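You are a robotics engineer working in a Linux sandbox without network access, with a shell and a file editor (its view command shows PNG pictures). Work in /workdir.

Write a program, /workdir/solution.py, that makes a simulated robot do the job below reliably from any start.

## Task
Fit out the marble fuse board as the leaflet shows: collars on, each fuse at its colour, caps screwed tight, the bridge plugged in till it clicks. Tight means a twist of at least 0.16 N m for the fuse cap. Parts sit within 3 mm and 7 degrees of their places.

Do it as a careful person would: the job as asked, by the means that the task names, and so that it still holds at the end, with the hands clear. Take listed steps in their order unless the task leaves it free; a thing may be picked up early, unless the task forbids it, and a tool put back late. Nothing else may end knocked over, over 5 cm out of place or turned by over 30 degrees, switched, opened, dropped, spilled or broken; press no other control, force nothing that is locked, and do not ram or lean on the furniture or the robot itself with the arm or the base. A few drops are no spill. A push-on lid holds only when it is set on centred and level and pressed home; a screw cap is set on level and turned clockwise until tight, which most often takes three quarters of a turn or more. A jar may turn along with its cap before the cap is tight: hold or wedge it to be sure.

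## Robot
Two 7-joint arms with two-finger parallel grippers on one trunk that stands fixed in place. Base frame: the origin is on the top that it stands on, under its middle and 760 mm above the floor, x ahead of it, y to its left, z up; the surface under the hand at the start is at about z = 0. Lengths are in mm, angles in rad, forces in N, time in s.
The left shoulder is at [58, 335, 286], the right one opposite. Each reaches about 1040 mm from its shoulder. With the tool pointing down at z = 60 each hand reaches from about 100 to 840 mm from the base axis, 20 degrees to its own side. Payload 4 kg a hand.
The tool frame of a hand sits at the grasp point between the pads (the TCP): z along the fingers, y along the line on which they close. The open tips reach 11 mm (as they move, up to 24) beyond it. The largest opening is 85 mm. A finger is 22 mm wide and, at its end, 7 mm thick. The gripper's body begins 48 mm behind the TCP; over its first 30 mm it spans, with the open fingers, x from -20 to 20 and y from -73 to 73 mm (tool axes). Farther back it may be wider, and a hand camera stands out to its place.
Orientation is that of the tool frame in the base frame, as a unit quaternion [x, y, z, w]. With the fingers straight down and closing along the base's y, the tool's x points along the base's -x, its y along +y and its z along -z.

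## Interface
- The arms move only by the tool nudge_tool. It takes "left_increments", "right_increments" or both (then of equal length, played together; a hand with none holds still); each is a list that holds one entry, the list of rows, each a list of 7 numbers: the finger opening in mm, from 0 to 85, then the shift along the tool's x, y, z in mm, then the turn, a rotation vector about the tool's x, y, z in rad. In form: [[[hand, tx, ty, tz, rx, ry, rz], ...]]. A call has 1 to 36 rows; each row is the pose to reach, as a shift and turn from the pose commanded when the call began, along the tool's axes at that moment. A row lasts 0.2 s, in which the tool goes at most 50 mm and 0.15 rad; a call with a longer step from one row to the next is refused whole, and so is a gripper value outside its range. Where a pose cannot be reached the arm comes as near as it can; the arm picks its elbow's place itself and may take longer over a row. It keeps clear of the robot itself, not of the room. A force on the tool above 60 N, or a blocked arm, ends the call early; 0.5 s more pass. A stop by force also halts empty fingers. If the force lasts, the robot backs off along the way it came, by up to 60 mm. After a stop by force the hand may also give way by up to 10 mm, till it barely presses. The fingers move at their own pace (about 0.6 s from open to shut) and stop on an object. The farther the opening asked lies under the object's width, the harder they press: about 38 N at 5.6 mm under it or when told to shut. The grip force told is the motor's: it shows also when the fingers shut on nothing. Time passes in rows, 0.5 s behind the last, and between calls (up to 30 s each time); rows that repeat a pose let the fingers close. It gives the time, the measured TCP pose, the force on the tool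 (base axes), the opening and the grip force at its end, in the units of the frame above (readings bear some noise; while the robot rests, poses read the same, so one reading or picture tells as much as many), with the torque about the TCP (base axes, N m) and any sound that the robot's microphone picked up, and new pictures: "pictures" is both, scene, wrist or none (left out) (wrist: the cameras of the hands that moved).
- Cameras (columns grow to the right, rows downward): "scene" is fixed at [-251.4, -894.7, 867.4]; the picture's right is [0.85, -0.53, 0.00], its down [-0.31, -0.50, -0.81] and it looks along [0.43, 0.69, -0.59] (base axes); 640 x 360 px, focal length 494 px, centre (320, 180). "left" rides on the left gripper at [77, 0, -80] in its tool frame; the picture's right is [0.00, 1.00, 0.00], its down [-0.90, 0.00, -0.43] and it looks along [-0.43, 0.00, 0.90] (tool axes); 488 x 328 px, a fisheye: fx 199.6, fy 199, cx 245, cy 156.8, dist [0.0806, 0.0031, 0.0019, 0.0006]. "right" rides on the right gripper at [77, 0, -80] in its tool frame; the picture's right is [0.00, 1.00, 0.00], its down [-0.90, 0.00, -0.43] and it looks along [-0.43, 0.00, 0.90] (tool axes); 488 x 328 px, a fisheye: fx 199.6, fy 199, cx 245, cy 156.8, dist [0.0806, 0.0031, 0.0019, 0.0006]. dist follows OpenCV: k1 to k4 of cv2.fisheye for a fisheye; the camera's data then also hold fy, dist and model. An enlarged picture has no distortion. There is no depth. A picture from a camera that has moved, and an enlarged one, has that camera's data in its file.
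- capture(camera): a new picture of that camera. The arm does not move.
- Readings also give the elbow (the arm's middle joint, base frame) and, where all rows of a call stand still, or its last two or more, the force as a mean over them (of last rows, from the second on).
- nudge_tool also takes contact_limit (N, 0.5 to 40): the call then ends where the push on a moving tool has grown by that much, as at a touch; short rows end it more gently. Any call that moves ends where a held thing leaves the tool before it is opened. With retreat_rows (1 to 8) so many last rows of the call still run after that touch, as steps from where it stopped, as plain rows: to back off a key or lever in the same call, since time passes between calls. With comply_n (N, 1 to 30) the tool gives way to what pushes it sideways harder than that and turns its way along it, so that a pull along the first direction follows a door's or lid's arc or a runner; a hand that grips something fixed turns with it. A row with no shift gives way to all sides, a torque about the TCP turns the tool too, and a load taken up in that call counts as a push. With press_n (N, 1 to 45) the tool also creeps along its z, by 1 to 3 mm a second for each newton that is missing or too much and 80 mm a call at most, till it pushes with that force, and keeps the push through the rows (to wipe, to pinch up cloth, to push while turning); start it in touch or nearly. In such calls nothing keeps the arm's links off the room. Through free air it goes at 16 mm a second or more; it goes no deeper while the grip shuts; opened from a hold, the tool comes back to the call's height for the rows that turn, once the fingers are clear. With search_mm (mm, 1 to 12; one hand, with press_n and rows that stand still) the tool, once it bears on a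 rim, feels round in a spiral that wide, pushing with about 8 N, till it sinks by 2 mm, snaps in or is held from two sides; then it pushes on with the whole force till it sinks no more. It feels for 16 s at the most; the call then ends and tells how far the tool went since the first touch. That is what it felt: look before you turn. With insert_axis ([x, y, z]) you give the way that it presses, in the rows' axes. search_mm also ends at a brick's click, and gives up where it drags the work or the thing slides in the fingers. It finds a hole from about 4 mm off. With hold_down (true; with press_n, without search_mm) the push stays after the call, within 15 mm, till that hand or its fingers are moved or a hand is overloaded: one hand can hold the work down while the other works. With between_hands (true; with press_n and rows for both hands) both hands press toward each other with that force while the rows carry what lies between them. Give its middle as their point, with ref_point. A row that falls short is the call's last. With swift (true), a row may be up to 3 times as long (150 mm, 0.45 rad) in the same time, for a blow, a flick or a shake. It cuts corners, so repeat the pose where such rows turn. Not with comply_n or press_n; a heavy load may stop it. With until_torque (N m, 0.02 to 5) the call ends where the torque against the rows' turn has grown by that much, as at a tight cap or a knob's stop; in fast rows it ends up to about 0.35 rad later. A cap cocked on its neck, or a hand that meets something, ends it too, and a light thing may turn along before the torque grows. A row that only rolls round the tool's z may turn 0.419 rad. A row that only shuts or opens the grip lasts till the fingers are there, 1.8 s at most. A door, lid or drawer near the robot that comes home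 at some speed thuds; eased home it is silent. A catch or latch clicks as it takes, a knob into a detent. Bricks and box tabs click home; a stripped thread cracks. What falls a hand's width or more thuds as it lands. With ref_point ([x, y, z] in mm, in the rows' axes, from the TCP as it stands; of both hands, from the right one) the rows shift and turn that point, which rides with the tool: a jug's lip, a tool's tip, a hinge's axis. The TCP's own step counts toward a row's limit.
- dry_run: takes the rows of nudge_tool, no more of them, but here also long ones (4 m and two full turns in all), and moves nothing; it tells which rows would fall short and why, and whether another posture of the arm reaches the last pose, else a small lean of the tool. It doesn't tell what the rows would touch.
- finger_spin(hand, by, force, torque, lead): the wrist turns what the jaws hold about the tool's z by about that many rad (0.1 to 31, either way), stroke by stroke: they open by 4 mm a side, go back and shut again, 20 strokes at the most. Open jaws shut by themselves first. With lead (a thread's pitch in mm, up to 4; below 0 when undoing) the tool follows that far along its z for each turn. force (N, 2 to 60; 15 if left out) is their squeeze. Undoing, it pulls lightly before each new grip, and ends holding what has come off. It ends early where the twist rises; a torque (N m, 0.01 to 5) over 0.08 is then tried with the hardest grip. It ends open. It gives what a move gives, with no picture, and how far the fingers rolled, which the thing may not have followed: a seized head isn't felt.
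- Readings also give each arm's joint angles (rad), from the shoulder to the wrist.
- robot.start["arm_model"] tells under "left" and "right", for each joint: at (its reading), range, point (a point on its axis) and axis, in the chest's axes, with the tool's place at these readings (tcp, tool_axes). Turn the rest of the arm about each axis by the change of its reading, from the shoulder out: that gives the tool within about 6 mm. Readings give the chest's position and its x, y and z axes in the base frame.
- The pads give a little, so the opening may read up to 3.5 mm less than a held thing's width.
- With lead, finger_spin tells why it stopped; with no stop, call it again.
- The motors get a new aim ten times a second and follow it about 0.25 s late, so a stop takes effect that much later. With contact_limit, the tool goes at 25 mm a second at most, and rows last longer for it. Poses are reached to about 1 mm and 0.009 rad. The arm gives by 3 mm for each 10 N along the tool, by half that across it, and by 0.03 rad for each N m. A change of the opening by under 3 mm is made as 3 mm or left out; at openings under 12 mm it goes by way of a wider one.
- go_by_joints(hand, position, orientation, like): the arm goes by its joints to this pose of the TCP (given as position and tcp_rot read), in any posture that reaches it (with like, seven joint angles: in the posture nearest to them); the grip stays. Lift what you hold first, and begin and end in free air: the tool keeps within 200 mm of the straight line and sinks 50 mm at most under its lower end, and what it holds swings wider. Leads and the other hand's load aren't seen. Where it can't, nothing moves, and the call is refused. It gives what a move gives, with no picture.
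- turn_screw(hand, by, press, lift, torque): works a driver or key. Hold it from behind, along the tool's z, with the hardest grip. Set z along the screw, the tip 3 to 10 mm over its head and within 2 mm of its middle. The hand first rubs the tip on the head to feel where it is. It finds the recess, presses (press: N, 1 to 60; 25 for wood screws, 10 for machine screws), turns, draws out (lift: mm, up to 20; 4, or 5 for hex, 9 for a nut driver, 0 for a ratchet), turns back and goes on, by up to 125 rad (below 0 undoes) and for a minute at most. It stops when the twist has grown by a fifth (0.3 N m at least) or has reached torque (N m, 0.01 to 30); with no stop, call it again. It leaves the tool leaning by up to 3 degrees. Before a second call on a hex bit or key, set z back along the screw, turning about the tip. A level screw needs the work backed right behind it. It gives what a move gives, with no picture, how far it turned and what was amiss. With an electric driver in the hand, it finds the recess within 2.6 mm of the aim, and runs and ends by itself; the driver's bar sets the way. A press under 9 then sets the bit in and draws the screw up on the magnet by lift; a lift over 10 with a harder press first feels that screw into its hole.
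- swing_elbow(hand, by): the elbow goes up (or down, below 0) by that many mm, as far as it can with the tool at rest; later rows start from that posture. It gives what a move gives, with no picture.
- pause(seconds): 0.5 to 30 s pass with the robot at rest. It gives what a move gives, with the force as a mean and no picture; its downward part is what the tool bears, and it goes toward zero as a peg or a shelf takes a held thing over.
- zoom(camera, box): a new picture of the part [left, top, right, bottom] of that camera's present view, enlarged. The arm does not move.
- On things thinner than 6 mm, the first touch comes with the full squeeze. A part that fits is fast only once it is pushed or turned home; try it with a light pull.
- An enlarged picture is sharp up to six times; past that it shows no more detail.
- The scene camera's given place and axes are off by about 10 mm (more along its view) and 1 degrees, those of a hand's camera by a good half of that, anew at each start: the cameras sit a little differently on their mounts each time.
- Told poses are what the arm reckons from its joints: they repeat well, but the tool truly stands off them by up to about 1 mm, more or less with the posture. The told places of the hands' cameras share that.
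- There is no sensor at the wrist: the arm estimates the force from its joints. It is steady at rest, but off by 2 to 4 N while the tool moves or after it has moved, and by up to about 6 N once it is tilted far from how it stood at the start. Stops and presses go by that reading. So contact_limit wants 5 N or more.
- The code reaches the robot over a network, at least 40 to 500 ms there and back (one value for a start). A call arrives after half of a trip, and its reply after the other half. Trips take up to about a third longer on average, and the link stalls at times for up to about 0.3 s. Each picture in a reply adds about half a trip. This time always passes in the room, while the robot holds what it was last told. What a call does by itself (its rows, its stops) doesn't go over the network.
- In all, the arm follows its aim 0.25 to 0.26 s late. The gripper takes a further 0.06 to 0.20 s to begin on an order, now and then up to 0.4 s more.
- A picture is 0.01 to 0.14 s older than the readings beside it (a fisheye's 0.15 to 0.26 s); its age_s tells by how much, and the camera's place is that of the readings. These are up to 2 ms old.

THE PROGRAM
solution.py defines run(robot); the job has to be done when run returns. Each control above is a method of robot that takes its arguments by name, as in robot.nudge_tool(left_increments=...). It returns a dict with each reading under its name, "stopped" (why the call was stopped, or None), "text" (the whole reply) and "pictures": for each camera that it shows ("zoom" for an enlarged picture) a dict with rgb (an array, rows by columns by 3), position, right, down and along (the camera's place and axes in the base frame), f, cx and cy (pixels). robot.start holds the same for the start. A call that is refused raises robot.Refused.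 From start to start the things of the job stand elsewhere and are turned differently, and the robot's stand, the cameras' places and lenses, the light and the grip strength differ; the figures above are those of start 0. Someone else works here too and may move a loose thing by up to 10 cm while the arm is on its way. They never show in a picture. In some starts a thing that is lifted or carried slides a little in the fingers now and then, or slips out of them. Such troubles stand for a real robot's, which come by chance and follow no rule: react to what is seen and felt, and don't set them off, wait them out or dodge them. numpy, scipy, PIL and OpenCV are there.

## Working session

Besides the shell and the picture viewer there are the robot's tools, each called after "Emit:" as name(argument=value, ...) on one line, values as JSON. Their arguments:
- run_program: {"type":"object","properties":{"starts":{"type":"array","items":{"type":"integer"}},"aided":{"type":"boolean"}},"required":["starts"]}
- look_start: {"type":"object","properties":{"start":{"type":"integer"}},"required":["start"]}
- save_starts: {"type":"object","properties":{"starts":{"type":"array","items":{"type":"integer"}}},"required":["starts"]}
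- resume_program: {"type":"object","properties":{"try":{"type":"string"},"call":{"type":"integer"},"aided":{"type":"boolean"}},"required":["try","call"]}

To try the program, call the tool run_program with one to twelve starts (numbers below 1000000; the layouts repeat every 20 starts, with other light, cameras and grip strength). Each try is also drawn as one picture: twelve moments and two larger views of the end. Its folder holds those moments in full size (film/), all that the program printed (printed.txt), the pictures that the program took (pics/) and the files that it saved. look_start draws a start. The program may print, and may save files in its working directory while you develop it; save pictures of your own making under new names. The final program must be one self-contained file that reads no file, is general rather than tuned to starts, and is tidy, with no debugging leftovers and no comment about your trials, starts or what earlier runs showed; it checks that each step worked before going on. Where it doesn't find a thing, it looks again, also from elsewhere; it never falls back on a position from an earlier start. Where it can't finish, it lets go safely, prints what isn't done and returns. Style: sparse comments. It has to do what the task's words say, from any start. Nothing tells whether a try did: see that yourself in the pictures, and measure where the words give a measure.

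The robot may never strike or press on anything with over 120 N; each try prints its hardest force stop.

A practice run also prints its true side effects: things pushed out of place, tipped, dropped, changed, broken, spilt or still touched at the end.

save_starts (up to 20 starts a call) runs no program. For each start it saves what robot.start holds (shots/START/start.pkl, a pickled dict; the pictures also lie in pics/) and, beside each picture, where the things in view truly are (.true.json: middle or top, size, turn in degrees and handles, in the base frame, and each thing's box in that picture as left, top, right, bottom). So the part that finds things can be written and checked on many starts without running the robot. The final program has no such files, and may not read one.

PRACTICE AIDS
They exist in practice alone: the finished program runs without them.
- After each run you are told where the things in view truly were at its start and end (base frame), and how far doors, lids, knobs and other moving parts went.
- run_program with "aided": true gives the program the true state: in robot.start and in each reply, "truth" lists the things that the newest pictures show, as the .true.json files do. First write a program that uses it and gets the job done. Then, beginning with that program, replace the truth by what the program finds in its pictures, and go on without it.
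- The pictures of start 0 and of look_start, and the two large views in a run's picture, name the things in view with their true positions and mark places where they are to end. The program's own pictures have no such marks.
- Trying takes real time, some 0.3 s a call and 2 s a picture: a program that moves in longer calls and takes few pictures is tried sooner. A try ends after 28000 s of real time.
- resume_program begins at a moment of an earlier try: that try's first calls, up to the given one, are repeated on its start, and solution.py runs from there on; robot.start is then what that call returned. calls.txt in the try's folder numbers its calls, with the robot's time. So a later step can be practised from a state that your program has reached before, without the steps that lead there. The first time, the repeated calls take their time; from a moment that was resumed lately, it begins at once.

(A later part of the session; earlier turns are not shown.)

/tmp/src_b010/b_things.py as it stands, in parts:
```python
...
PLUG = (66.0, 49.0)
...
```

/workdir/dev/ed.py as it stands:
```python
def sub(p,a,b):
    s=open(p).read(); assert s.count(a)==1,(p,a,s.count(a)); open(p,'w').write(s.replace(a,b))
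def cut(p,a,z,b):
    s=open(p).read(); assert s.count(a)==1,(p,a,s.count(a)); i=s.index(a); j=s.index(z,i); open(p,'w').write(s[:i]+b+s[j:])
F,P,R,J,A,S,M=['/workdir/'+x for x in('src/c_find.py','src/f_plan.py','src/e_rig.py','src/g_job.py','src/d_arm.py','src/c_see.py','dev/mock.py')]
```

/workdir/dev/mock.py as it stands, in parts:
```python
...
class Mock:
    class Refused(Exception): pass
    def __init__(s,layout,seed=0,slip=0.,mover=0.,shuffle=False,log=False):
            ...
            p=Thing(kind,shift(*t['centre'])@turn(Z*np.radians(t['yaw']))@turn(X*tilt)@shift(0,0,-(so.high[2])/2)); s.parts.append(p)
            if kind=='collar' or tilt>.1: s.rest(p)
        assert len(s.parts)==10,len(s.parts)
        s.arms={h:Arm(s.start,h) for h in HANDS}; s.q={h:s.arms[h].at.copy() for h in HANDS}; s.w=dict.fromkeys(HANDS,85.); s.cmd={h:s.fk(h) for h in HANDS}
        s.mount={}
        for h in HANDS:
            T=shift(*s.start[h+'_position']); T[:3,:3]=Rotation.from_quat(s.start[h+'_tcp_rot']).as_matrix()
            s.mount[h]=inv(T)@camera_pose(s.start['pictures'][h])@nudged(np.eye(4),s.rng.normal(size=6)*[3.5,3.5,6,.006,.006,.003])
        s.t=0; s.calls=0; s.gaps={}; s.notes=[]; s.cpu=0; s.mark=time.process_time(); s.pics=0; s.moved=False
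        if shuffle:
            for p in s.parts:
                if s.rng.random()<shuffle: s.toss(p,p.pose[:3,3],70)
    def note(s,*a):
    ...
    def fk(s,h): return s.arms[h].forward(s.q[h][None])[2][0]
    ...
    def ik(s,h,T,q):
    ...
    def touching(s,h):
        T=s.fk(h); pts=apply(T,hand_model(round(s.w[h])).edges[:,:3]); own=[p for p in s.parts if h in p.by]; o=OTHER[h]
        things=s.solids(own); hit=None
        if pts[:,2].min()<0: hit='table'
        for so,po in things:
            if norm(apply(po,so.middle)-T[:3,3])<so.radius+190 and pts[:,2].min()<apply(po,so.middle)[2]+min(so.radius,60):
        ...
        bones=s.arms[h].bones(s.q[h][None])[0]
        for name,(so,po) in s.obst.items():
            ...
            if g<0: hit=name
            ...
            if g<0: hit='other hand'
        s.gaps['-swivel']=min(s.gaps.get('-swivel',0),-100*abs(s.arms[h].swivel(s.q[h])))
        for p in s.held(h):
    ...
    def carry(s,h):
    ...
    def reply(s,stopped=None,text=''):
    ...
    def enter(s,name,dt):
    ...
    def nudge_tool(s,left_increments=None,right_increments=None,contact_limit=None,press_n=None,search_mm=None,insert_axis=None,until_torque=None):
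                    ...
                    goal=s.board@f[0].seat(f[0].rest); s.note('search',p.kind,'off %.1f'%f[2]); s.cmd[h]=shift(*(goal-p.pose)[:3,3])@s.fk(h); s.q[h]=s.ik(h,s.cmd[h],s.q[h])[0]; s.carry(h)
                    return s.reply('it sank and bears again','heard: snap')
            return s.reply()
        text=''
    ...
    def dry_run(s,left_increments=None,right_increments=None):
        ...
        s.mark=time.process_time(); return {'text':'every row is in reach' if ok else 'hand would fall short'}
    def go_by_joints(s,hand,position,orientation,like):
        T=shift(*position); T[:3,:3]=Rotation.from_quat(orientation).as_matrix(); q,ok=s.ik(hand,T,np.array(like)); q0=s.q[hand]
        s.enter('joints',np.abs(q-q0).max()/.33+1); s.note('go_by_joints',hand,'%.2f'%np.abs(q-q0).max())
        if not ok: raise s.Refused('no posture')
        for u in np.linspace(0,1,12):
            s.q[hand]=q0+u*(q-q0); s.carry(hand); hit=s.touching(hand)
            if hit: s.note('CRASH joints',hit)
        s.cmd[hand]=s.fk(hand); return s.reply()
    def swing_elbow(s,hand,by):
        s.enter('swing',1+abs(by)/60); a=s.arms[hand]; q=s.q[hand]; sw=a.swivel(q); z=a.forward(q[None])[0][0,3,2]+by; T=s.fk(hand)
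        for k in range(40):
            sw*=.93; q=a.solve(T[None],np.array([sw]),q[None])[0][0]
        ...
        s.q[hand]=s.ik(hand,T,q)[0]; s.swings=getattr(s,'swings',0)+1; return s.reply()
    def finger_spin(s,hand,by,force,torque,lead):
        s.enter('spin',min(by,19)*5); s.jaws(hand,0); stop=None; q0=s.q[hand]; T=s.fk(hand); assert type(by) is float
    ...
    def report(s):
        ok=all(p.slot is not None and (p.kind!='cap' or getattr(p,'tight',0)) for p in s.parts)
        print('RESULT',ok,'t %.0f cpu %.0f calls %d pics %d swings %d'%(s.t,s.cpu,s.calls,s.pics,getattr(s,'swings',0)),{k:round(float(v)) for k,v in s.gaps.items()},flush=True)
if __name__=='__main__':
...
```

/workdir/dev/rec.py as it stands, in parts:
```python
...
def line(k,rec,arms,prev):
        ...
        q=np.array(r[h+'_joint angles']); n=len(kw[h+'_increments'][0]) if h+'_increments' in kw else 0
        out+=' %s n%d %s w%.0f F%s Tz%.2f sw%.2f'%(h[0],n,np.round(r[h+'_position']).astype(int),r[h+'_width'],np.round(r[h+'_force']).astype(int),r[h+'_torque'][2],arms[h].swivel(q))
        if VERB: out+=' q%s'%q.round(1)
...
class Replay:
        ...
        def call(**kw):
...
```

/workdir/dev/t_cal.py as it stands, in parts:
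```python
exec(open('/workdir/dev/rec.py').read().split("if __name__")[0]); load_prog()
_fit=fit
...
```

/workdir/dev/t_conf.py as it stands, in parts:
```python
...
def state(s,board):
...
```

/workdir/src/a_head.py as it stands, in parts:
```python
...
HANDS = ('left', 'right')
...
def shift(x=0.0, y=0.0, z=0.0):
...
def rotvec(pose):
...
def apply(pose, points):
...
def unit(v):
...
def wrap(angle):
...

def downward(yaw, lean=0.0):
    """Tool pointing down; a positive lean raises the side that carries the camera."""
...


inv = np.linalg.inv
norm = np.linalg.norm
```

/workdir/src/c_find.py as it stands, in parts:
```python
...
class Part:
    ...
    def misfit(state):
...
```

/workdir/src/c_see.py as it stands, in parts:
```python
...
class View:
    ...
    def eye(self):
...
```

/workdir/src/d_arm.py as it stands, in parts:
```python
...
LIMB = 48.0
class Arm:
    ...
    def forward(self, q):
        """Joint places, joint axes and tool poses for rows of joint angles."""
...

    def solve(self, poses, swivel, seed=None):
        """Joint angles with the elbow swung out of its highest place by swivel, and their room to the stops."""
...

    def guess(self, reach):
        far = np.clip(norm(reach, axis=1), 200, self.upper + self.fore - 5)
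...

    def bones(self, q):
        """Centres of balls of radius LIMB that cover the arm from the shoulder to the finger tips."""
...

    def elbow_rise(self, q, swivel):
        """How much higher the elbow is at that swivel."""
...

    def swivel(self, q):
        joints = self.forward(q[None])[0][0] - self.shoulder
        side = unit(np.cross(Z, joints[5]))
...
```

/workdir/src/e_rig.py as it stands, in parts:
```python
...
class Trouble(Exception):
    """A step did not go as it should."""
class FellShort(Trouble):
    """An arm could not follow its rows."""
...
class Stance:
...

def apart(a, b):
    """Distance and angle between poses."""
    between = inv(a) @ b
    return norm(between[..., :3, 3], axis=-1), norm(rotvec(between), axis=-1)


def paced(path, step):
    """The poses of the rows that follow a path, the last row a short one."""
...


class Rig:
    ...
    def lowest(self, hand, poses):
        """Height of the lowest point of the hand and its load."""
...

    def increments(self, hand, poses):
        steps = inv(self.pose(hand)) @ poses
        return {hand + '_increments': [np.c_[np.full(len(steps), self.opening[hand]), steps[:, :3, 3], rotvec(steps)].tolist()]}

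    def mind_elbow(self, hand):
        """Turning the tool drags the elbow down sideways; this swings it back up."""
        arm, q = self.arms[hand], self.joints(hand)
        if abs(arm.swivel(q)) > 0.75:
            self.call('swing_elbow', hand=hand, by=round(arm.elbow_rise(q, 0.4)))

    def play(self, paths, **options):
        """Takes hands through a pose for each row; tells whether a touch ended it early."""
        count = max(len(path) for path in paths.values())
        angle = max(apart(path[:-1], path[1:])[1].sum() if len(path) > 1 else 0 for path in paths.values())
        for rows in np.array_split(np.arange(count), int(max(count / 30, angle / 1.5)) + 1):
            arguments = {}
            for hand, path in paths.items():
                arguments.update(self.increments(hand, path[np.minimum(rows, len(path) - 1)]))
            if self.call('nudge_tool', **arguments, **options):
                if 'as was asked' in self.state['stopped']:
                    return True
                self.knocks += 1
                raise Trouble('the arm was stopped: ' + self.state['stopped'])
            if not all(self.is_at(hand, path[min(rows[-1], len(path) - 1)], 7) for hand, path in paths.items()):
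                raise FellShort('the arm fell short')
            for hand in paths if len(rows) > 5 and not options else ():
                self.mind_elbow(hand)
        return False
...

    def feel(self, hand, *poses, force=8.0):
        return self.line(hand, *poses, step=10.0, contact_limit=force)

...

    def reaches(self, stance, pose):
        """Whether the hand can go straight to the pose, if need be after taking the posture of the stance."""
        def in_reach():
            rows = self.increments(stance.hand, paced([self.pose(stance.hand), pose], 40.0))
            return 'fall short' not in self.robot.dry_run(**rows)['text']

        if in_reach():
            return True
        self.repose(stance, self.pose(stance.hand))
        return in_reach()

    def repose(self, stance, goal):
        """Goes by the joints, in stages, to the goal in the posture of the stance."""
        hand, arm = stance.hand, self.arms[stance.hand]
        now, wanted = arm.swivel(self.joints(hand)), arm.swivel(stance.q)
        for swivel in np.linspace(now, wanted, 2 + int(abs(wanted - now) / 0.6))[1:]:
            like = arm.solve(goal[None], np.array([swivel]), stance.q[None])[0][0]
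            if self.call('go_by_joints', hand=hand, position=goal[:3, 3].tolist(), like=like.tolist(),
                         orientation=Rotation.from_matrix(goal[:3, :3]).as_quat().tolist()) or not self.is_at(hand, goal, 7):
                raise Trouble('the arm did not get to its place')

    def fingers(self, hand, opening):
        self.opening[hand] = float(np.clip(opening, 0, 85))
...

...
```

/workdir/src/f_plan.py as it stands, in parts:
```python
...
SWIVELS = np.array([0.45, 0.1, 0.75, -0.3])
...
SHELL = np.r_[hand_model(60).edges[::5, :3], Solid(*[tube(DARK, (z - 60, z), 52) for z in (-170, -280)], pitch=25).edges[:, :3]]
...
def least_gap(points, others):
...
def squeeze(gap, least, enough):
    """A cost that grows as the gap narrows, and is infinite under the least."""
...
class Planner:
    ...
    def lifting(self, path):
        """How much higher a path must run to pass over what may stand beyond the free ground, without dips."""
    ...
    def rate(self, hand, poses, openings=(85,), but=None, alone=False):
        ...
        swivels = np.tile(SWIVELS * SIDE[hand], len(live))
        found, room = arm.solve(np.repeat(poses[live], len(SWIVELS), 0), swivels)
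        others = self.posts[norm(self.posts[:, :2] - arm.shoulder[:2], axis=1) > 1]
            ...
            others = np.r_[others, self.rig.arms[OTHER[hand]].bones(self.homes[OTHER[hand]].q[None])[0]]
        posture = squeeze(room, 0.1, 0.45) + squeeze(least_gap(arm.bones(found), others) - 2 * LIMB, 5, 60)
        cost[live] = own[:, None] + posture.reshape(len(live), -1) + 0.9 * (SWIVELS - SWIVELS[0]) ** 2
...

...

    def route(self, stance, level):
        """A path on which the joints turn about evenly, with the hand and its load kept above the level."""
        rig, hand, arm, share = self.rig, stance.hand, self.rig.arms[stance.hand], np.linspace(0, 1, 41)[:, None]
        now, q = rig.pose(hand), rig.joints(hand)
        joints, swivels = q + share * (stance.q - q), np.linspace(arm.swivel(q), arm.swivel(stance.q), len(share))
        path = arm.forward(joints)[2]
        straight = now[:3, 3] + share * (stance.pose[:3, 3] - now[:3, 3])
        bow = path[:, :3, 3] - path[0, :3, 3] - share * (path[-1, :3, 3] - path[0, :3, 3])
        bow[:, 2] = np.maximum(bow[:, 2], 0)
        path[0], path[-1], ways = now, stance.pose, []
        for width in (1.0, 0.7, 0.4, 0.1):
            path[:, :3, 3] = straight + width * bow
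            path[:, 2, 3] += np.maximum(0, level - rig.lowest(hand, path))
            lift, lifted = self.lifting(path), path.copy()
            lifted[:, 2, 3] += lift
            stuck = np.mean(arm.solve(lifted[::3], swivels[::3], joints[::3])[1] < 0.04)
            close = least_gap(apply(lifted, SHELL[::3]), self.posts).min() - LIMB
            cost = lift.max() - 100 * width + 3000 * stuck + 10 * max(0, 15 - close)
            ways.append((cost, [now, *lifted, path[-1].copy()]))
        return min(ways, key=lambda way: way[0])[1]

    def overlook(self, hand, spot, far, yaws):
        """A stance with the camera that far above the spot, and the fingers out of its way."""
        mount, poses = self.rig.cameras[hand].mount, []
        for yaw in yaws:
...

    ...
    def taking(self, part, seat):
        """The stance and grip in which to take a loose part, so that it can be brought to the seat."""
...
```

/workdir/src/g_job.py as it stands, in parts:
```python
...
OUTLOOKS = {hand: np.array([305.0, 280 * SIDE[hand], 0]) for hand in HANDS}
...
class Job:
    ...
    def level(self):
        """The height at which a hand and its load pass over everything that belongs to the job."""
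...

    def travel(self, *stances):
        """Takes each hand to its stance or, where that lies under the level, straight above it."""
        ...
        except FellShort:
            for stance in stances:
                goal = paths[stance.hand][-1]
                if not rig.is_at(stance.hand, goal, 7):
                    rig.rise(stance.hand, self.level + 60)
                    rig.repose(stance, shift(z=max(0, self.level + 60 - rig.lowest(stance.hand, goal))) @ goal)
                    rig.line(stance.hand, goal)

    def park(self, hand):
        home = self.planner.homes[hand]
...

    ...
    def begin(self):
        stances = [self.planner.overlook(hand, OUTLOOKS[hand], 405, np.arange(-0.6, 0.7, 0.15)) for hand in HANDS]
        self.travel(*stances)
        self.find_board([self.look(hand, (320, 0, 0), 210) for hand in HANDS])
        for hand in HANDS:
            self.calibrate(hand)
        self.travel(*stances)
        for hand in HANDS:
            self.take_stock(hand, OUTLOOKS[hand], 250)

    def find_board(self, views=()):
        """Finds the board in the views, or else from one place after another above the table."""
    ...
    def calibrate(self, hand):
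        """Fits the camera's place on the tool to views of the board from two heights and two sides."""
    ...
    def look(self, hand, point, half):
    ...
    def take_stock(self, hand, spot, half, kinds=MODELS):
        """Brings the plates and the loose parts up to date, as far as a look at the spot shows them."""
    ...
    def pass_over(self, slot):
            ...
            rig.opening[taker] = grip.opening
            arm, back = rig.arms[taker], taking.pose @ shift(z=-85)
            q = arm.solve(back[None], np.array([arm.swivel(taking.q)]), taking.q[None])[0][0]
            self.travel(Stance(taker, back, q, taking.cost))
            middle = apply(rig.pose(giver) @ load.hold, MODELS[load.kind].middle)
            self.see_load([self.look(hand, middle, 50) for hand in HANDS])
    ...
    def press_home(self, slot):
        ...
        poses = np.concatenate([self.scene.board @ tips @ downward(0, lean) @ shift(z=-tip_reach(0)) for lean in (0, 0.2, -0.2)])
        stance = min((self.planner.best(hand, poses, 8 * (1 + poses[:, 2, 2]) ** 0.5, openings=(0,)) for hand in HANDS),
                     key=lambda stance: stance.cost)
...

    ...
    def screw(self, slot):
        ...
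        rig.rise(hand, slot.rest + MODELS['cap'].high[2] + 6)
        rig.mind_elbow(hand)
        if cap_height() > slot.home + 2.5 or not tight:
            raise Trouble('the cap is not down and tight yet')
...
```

```bash
cd /workdir && pkill -f mock.py; python3 - <<'E'
exec(open('/workdir/dev/ed.py').read())
cut(A,"    def solve(self","    def guess(",'''    def misfit(self, q, poses):
        """The joints' places and axes, how far the tool is from the poses, and how each joint moves it."""
        points, axes, tool = self.forward(q)
        error = np.c_[(poses[:, :3, 3] - tool[:, :3, 3]) / 300, rotvec(poses[:, :3, :3] @ np.swapaxes(tool[:, :3, :3], 1, 2))]
        return points, axes, error, np.concatenate([np.cross(axes, tool[:, None, :3, 3] - points) / 300, axes], 2)

    @staticmethod
    def step(error, slopes):
        step = np.linalg.solve(slopes @ np.swapaxes(slopes, 1, 2) + 3e-4 * np.eye(7), slopes @ error[..., None])[..., 0]
        return step / np.maximum(1, np.abs(step).max(1, keepdims=True) / 0.6)

    def room(self, q):
        """How far the joints are from their stops, and the wrist from being straight."""
        room = np.minimum(q - self.range[:, 0], self.range[:, 1] - q) * (1, 1, 1, 3, 1, 1, 1)
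        return np.minimum(room.min(-1), np.abs(q[..., 5]) + 0.03)

    def solve(self, poses, swivel, seed=None):
        """Joint angles with the elbow swung out of its highest place by swivel, and whether they reach the poses."""
        reach = poses[:, :3, 3] - self.hand * poses[:, :3, 2] - self.shoulder
        side = unit(np.cross(Z, reach))
        up = np.cross(unit(reach), side)
        normal = side * np.cos(swivel)[:, None] - up * np.sin(swivel)[:, None]
        q = self.guess(reach) if seed is None else seed.copy()
        for _ in range(22 if seed is None else 10):
            points, axes, error, slopes = self.misfit(q, poses)
            aside = np.sum(normal * (self.shoulder - points[:, 3]), 1)
            swings = np.sum(np.cross(axes, points[:, 3:4] - points) * normal[:, None], 2) * (np.arange(7) < 3)
            q += self.step(np.c_[error, aside / 600], np.concatenate([slopes, swings[..., None] / 600], 2))
        if seed is None:
            flipped = np.abs(wrap(q[:, 4])) > 2.2
            q[flipped, 4:] = q[flipped, 4:] * [1, -1, 1] + [np.pi, 0, np.pi]
            q = wrap(q)
        return q, norm(error, axis=1) < 0.01

    def follow(self, q, poses):
        """The joint angles along a path when the arm picks its own posture: it moves its joints the least."""
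        found = [q[None]]
        for pose in np.repeat(poses, 2, 0):
            found.append(found[-1] + self.step(*self.misfit(found[-1], pose[None])[2:]))
        return np.concatenate(found[2::2])

    def stages(self, joints):
        """A few of the rows of joint angles, such that even turns from one to the next keep the tool on their path."""
        path, first = self.forward(joints)[2], 0
        length = np.r_[0, np.cumsum(norm(np.diff(joints, axis=0), axis=1) + 1e-6)]
        while first < len(joints) - 1:
            for last in range(len(joints) - 1, first, -1):
                share = (length[first:last + 1, None] - length[first]) / (length[last] - length[first])
                between = self.forward(joints[first] + share * (joints[last] - joints[first]))[2]
                far, angle = apart(between, path[first:last + 1])
                sag = min(between[0, 2, 3], between[-1, 2, 3]) - between[:, 2, 3].min()
                if (far + 80 * angle).max() < 15 and sag < 25 and length[last] - length[first] < 2.2:
                    break
            yield last
            first = last

''')
cut(A,"    def elbow_rise(","        joints = self.forward(q[None])[0][0] - self.shoulder",'''    def swivel(self, q):
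''')
s=open(A).read(); i=s.index("        joints = self.forward(q[None])[0][0] - self.shoulder")
open(A,'w').write(s[:i]+'''        joints = self.forward(np.atleast_2d(q))[0] - self.shoulder
        side = unit(np.cross(Z, joints[:, 5]))
        up = np.cross(unit(joints[:, 5]), side)
        return np.arctan2(np.sum(joints[:, 3] * side, 1), np.sum(joints[:, 3] * up, 1))

    def adapt(self, q, pose):
        """Joint angles for the pose in the posture of q."""
        return self.solve(pose[None], self.swivel(q), q[None])[0][0]
''')
cut(R,"def apart(a, b):","def paced(","")
sub('/workdir/src/a_head.py',"def downward(",'''def apart(a, b):
    """Distance and angle between poses."""
    between = inv(a) @ b
    return norm(between[..., :3, 3], axis=-1), norm(rotvec(between), axis=-1)


def downward(''')
cut(R,"    def increments(","    def feel(",'''    def increments(self, hand, poses):
        steps = inv(self.pose(hand)) @ poses
        return np.c_[np.full(len(steps), self.opening[hand]), steps[:, :3, 3], rotvec(steps)]

    def play(self, hand, poses, **options):
        """Takes a hand through a pose for each row; tells whether a touch ended it early."""
        for rows in np.array_split(poses, len(poses) // 21 + 1):
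            if self.rows(hand, self.increments(hand, rows), **options):
                if 'as was asked' in self.state['stopped']:
                    return True
                self.knocked()
            if not self.is_at(hand, rows[-1], 7):
                raise FellShort('the arm fell short')
        return False

    def knocked(self):
        self.knocks += 1
        raise Trouble('the arm was stopped: ' + self.state['stopped'])

    def is_at(self, hand, pose, within):
        far, angle = apart(self.pose(hand), pose)
        return far < within and angle < within / 100

    def line(self, hand, *poses, step=25.0, **options):
        return self.play(hand, paced([self.pose(hand), *poses], step), **options)

''')
cut(R,"    def reaches(","    def fingers(",'''    def reaches(self, stance, pose):
        """Whether the hand can go straight to the pose, if need be after taking the posture of the stance."""
        hand = stance.hand

        def in_reach():
            rows = self.increments(hand, paced([self.pose(hand), pose], 40.0))
            return 'fall short' not in self.robot.dry_run(**{hand + '_increments': [rows.tolist()]})['text']

        if in_reach():
            return True
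        self.by_joints(hand, self.pose(hand), self.arms[hand].adapt(stance.q, self.pose(hand)))
        return in_reach()

    def by_joints(self, hand, goal, q):
        if self.call('go_by_joints', hand=hand, position=goal[:3, 3].tolist(), like=q.tolist(),
                     orientation=Rotation.from_matrix(goal[:3, :3]).as_quat().tolist()):
            self.knocked()
        if not self.is_at(hand, goal, 15):
            raise FellShort('the arm fell short')

''')
sub(P,"found, room = arm.solve(np.repeat(poses[live], len(SWIVELS), 0), swivels)","found, reached = arm.solve(np.repeat(poses[live], len(SWIVELS), 0), swivels)")
sub(P,"posture = squeeze(room, 0.1, 0.45) + squeeze(least_gap(arm.bones(found), others) - 2 * LIMB, 5, 60)","posture = squeeze(arm.room(found) * reached, 0.1, 0.45) + squeeze(least_gap(arm.bones(found), others) - 2 * LIMB, 5, 60)")
cut(P,"    def route(","    def overlook(",'''    def route(self, stance, level):
        """Poses and joint angles of a way on which the joints turn about evenly, the hand and its load above the level."""
        rig, hand, arm, share = self.rig, stance.hand, self.rig.arms[stance.hand], np.linspace(0, 1, 31)[:, None]
        now, q = rig.pose(hand), rig.joints(hand)
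        seeds = q + share * (stance.q - q)
        path = arm.forward(seeds)[2]
        straight = now[:3, 3] + share * (stance.pose[:3, 3] - now[:3, 3])
        bow = path[:, :3, 3] - path[0, :3, 3] - share * (path[-1, :3, 3] - path[0, :3, 3])
        bow[:, 2] = np.maximum(bow[:, 2], 0)
        path[0], path[-1], seeds, ways = now, stance.pose, np.array([q, *seeds, stance.q]), []
        for width in (1.0, 0.7, 0.4, 0.1):
            path[:, :3, 3] = straight + width * bow
            path[:, 2, 3] += np.maximum(0, level - rig.lowest(hand, path))
            lift = self.lifting(path)
            poses = np.array([now, *[shift(z=z) @ pose for z, pose in zip(lift, path)], path[-1]])
            joints, reached = arm.solve(poses, arm.swivel(seeds), seeds)
            stuck = np.mean(~reached | (arm.room(joints) < 0.02))
            tight = max(0, LIMB + 15 - least_gap(apply(poses, SHELL[::3]), self.posts).min())
            ways.append((lift.max() - 100 * width + 3000 * stuck + 10 * tight, poses, joints))
            if ways[-1][0] < 30 - 100 * width:
                break
        return min(ways, key=lambda way: way[0])[1:]

''')
cut(J,"    def travel(","    def park(",'''    def travel(self, stance):
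        """Takes a hand to its stance or, where that lies under the level, straight above it."""
        rig, hand, arm = self.rig, stance.hand, self.rig.arms[stance.hand]
        path, joints = self.planner.route(stance, self.level)
        rows = paced(path, 44.0)
        own = arm.follow(rig.joints(hand), np.r_[rows, paced([path[-1], stance.pose], 44.0)])
        swivel = arm.swivel(own)
        if (arm.room(own).min() > min(0.15, arm.room(rig.joints(hand)) - 0.03) and np.abs(swivel).max() < 1.1
                and abs(swivel[-1] - arm.swivel(stance.q)[0]) < 0.6):
            try:
                rig.play(hand, rows)
                return
            except FellShort:
                path, joints = self.planner.route(stance, self.level)
        for stage in arm.stages(joints):
            rig.by_joints(hand, path[stage], joints[stage])
        rig.line(hand, path[-1])

''')
sub(J,'''        self.travel(*stances)
        self.find_board([self.look(hand, (320, 0, 0), 210) for hand in HANDS])
        for hand in HANDS:
            self.calibrate(hand)
        self.travel(*stances)
        for hand in HANDS:
            self.take_stock(hand, OUTLOOKS[hand], 250)
''','''        for stance in stances:
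            self.travel(stance)
        self.find_board([self.look(hand, (320, 0, 0), 210) for hand in HANDS])
        for stance in stances:
            self.calibrate(stance.hand)
            self.travel(stance)
            self.take_stock(stance.hand, OUTLOOKS[stance.hand], 250)
''')
sub(J,'''            arm, back = rig.arms[taker], taking.pose @ shift(z=-85)
            q = arm.solve(back[None], np.array([arm.swivel(taking.q)]), taking.q[None])[0][0]
            self.travel(Stance(taker, back, q, taking.cost))
''','''            back = taking.pose @ shift(z=-85)
            self.travel(Stance(taker, back, rig.arms[taker].adapt(taking.q, back), taking.cost))
''')
sub(J,"        rig.mind_elbow(hand)\n","")
sub(J,"8 * (1 + poses[:, 2, 2]) ** 0.5","40 * (1 + poses[:, 2, 2])")
# mock
cut(M,"    def go_by_joints(","    def finger_spin(",'''    def go_by_joints(s,hand,position,orientation,like):
        T=shift(*position); T[:3,:3]=Rotation.from_quat(orientation).as_matrix(); q,ok=s.ik(hand,T,np.array(like)); q0=s.q[hand]
        s.enter('joints',np.abs(q-q0).max()/.33+.7); s.jt=getattr(s,'jt',0)+np.abs(q-q0).max()/.33+.7; s.swings=getattr(s,'swings',0)+1
        if s.log: s.note('go_by_joints',hand,'%.2f'%np.abs(q-q0).max())
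        u=np.linspace(0,1,12)[:,None]; P=s.arms[hand].forward(q0+u*(q-q0))[2][:,:3,3]
        if not ok or norm(P-P[0]-u*(P[-1]-P[0]),axis=1).max()>200 or P[:,2].min()<min(P[0,2],P[-1,2])-50: s.note('refused joints',ok); s.mark=time.process_time(); raise s.Refused('no way')
        for u in np.linspace(0,1,int(np.abs(q-q0).max()/.05)+2):
            q1=s.q[hand]; s.q[hand]=q0+u*(q-q0); s.carry(hand); hit=s.touching(hand)
            if hit: s.note('CRASH joints',hit); s.q[hand]=q1; s.carry(hand); s.cmd[hand]=s.fk(hand); return s.reply('the arm was blocked')
        s.cmd[hand]=s.fk(hand); return s.reply()
''')
sub(M,"-100*abs(s.arms[h].swivel(s.q[h]))","-100*abs(s.arms[h].swivel(s.q[h])[0])")
sub(M,"pics %d swings %d'%(s.t,s.cpu,s.calls,s.pics,getattr(s,'swings',0))","pics %d byjoints %d %.0fs'%(s.t,s.cpu,s.calls,s.pics,getattr(s,'swings',0),getattr(s,'jt',0))")
sub(M,"""                    return s.reply('it sank and bears again','heard: snap')
            return s.reply()""","""                    return s.reply('it sank and bears again')
            br=[p for p in s.parts if p.kind=='bridge'][0]
            if (inv(s.board)@br.pose)[2,3]<27 and norm((inv(s.board)@br.pose)[:2,3]-PLUG)<3 and norm((s.fk(h)-br.pose)[:2,3])<25 and press_n>s.need and not getattr(br,'tight',0):
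                br.tight=True; return s.reply(None,'heard: snap')
            return s.reply()""")
sub(M,"(p.kind!='cap' or getattr(p,'tight',0))","(p.kind not in('cap','bridge') or getattr(p,'tight',0))")
sub(M,"s.t=0; s.calls=0;","s.need=s.rng.uniform(20,44); s.t=0; s.calls=0;")
sub('/workdir/dev/rec.py',"arms[h].swivel(q))","float(np.ravel(arms[h].swivel(q))[0]))")
E
(python3 -u dev/mock.py "[4,9,14]" > /tmp/m1.txt 2>&1 &) ; timeout 570 python3 -u dev/mock.py "[12,2,19]" 2>&1 | tail -40; cat /tmp/m1.txt
```

```text
   [mock 187] touch hand on 132.92614490761403
   [mock 192] search collar off 0.2
   [mock 691] search bridge off 2.5
   [mock 696] search bridge off 0.0
bridge: no posture of the arm leaves enough room
bridge: no posture of the arm leaves enough room
bridge: no posture of the arm leaves enough room
bridge: no posture of the arm leaves enough room
bridge: no posture of the arm leaves enough room
bridge: no posture of the arm leaves enough room
bridge: no posture of the arm leaves enough room
bridge: no posture of the arm leaves enough room
Not done: bridge
RESULT False t 712 cpu 34 calls 263 pics 68 byjoints 19 60s {'leaflet': 68, 'mill': 74, 'nut': 19, 'crisper': 47, 'arms': 134, 'post': 25, '-swivel': -82, 'hands': 9}
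=== layout 2
   [mock 689] search bridge off 2.5
   [mock 694] search bridge off 0.0
bridge: no posture of the arm leaves enough room
bridge: no posture of the arm leaves enough room
bridge: no posture of the arm leaves enough room
bridge: no posture of the arm leaves enough room
bridge: no posture of the arm leaves enough room
bridge: no posture of the arm leaves enough room
bridge: no posture of the arm leaves enough room
bridge: no posture of the arm leaves enough room
Not done: bridge
RESULT False t 706 cpu 41 calls 261 pics 72 byjoints 0 0s {'leaflet': 93, 'mill': 76, 'nut': 28, 'crisper': 72, 'arms': 80, 'post': 11, '-swivel': -94, 'hands': 9}
=== layout 19
   [mock 649] search bridge off 1.7
   [mock 654] search bridge off 0.0
bridge: no posture of the arm leaves enough room
bridge: no posture of the arm leaves enough room
bridge: no posture of the arm leaves enough room
bridge: no posture of the arm leaves enough room
bridge: no posture of the arm leaves enough room
bridge: no posture of the arm leaves enough room
bridge: no posture of the arm leaves enough room
bridge: no posture of the arm leaves enough room
Not done: bridge
RESULT False t 666 cpu 35 calls 250 pics 70 byjoints 7 22s {'leaflet': 88, 'mill': 109, 'nut': 21, 'crisper': 48, 'arms': 98, 'post': 39, '-swivel': -77, 'hands': 9}
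=== layout 4
   [mock 388] search cap off 2.3
   [mock 737] search bridge off 2.3
   [mock 742] search bridge off 0.0
bridge: no posture of the arm leaves enough room
bridge: no posture of the arm leaves enough room
bridge: no posture of the arm leaves enough room
bridge: no posture of the arm leaves enough room
bridge: no posture of the arm leaves enough room
bridge: no posture of the arm leaves enough room
bridge: no posture of the arm leaves enough room
bridge: no posture of the arm leaves enough room
Not done: bridge
RESULT False t 763 cpu 44 calls 289 pics 84 byjoints 0 0s {'leaflet': 70, 'mill': 32, 'nut': 22, 'crisper': 55, 'arms': 29, 'post': 22, '-swivel': -91, 'hands': 9}
=== layout 9
   [mock 770] search bridge off 2.3
   [mock 775] search bridge off 0.0
bridge: no posture of the arm leaves enough room
bridge: no posture of the arm leaves enough room
bridge: no posture of the arm leaves enough room
bridge: no posture of the arm leaves enough room
bridge: no posture of the arm leaves enough room
bridge: no posture of the arm leaves enough room
bridge: no posture of the arm leaves enough room
bridge: no posture of the arm leaves enough room
Not done: bridge
RESULT False t 783 cpu 45 calls 294 pics 73 byjoints 31 97s {'leaflet': 67, 'mill': 74, 'nut': 14, 'crisper': 14, 'arms': 128, 'post': 62, '-swivel': -79, 'hands': 9}
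=== layout 14
   [mock 158] touch hand on 132.92614490761403
   [mock 163] search collar off 0.8
```

```bash
cd /workdir; ls -la src dev; wc -l src/*; cat /tmp/m1.txt | tail -30; ps aux | grep mock | head
```

```text
dev:
total 352
drwxr-xr-x 2 agent agent  4096 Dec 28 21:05 .
drwxr-xr-x 8 agent agent  4096 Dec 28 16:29 ..
-rwxr-xr-x 1 agent agent   133 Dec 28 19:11 build.sh
-rw-r--r-- 1 agent agent 11870 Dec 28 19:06 cal.pkl
-rw-r--r-- 1 agent agent 11870 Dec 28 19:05 cal_old.pkl
-rw-r--r-- 1 agent agent 40400 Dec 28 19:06 cases_far.pkl
-rw-r--r-- 1 agent agent 23174 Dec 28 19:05 cases_near.pkl
-rw-r--r-- 1 agent agent  1805 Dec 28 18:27 dims.py
-rw-r--r-- 1 agent agent   399 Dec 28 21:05 ed.py
-rw-r--r-- 1 agent agent   773 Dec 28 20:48 events.py
-rw-r--r-- 1 agent agent  2559 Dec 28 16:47 exp_data.py
-rw-r--r-- 1 agent agent  5196 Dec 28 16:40 exp_lib.py
-rw-r--r-- 1 agent agent  8191 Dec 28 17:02 exp_phys.py
-rw-r--r-- 1 agent agent  1265 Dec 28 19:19 hooks.py
-rw-r--r-- 1 agent agent  1048 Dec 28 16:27 kin0.py
-rw-r--r-- 1 agent agent  3435 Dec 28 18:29 learn.py
-rw-r--r-- 1 agent agent  3348 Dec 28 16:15 lib0.py
-rw-r--r-- 1 agent agent  3305 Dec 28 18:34 load.py
-rwxr-xr-x 1 agent agent   383 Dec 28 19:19 mk.sh
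-rw-r--r-- 1 agent agent 19832 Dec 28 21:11 mock.py
-rw-r--r-- 1 agent agent   703 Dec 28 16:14 mont.py
-rw-r--r-- 1 agent agent 92977 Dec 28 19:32 prog.py
-rw-r--r-- 1 agent agent  4626 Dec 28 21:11 rec.py
-rw-r--r-- 1 agent agent   738 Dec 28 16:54 sc.py
-rw-r--r-- 1 agent agent  1214 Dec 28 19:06 t_board.py
-rw-r--r-- 1 agent agent  1197 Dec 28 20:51 t_cal.py
-rw-r--r-- 1 agent agent   429 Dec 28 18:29 t_cls.py
-rw-r--r-- 1 agent agent  1782 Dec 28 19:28 t_conf.py
-rw-r--r-- 1 agent agent   959 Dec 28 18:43 t_dbg.py
-rw-r--r-- 1 agent agent  1400 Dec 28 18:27 t_dims.py
-rw-r--r-- 1 agent agent  2626 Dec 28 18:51 t_dims2.py
-rw-r--r-- 1 agent agent  1510 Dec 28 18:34 t_find.py
-rw-r--r-- 1 agent agent  1335 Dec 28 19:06 t_hand.py
-rw-r--r-- 1 agent agent   838 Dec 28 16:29 t_ik.py
-rw-r--r-- 1 agent agent  1888 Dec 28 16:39 t_ik2.py
-rw-r--r-- 1 agent agent   845 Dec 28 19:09 t_lag.py
-rw-r--r-- 1 agent agent  1247 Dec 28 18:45 t_near.py
-rw-r--r-- 1 agent agent   885 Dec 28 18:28 t_parts.py
-rw-r--r-- 1 agent agent  2731 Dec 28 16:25 tri.py
-rw-r--r-- 1 agent agent   255 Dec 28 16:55 v1.py
-rw-r--r-- 1 agent agent   365 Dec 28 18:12 v2.py

src:
total 120
drwxr-xr-x 2 agent agent  4096 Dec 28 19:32 .
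drwxr-xr-x 8 agent agent  4096 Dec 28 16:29 ..
-rw-r--r-- 1 agent agent  1568 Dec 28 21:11 a_head.py
-rw-r--r-- 1 agent agent  1746 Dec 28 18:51 b_colours.py
-rw-r--r-- 1 agent agent  6190 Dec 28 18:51 b_solid.py
-rw-r--r-- 1 agent agent  3362 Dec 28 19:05 b_things.py
-rw-r--r-- 1 agent agent 16143 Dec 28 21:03 c_find.py
-rw-r--r-- 1 agent agent 10559 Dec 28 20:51 c_see.py
-rw-r--r-- 1 agent agent  6571 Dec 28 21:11 d_arm.py
-rw-r--r-- 1 agent agent  7163 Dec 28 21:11 e_rig.py
-rw-r--r-- 1 agent agent 14266 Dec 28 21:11 f_plan.py
-rw-r--r-- 1 agent agent 28977 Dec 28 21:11 g_job.py
   64 src/a_head.py
   35 src/b_colours.py
  117 src/b_solid.py
   62 src/b_things.py
  308 src/c_find.py
  206 src/c_see.py
  122 src/d_arm.py
  177 src/e_rig.py
  258 src/f_plan.py
  579 src/g_job.py
 1928 total
RESULT False t 763 cpu 44 calls 289 pics 84 byjoints 0 0s {'leaflet': 70, 'mill': 32, 'nut': 22, 'crisper': 55, 'arms': 29, 'post': 22, '-swivel': -91, 'hands': 9}
=== layout 9
   [mock 770] search bridge off 2.3
   [mock 775] search bridge off 0.0
bridge: no posture of the arm leaves enough room
bridge: no posture of the arm leaves enough room
bridge: no posture of the arm leaves enough room
bridge: no posture of the arm leaves enough room
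bridge: no posture of the arm leaves enough room
bridge: no posture of the arm leaves enough room
bridge: no posture of the arm leaves enough room
bridge: no posture of the arm leaves enough room
Not done: bridge
RESULT False t 783 cpu 45 calls 294 pics 73 byjoints 31 97s {'leaflet': 67, 'mill': 74, 'nut': 14, 'crisper': 14, 'arms': 128, 'post': 62, '-swivel': -79, 'hands': 9}
=== layout 14
   [mock 158] touch hand on 132.92614490761403
   [mock 163] search collar off 0.8
   [mock 621] touch hand on 137.76227511348833
   [mock 659] search bridge off 2.1
   [mock 664] search bridge off 0.0
bridge: no posture of the arm leaves enough room
bridge: no posture of the arm leaves enough room
bridge: no posture of the arm leaves enough room
bridge: no posture of the arm leaves enough room
bridge: no posture of the arm leaves enough room
bridge: no posture of the arm leaves enough room
bridge: no posture of the arm leaves enough room
bridge: no posture of the arm leaves enough room
Not done: bridge
RESULT False t 676 cpu 31 calls 251 pics 70 byjoints 0 0s {'leaflet': 77, 'mill': 93, 'nut': 30, 'crisper': 39, 'arms': 54, 'post': 42, '-swivel': -80, 'hands': 9}
agent     4645  0.0  0.0   4320  2692 ?        S    21:19   0:00 grep mock
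```

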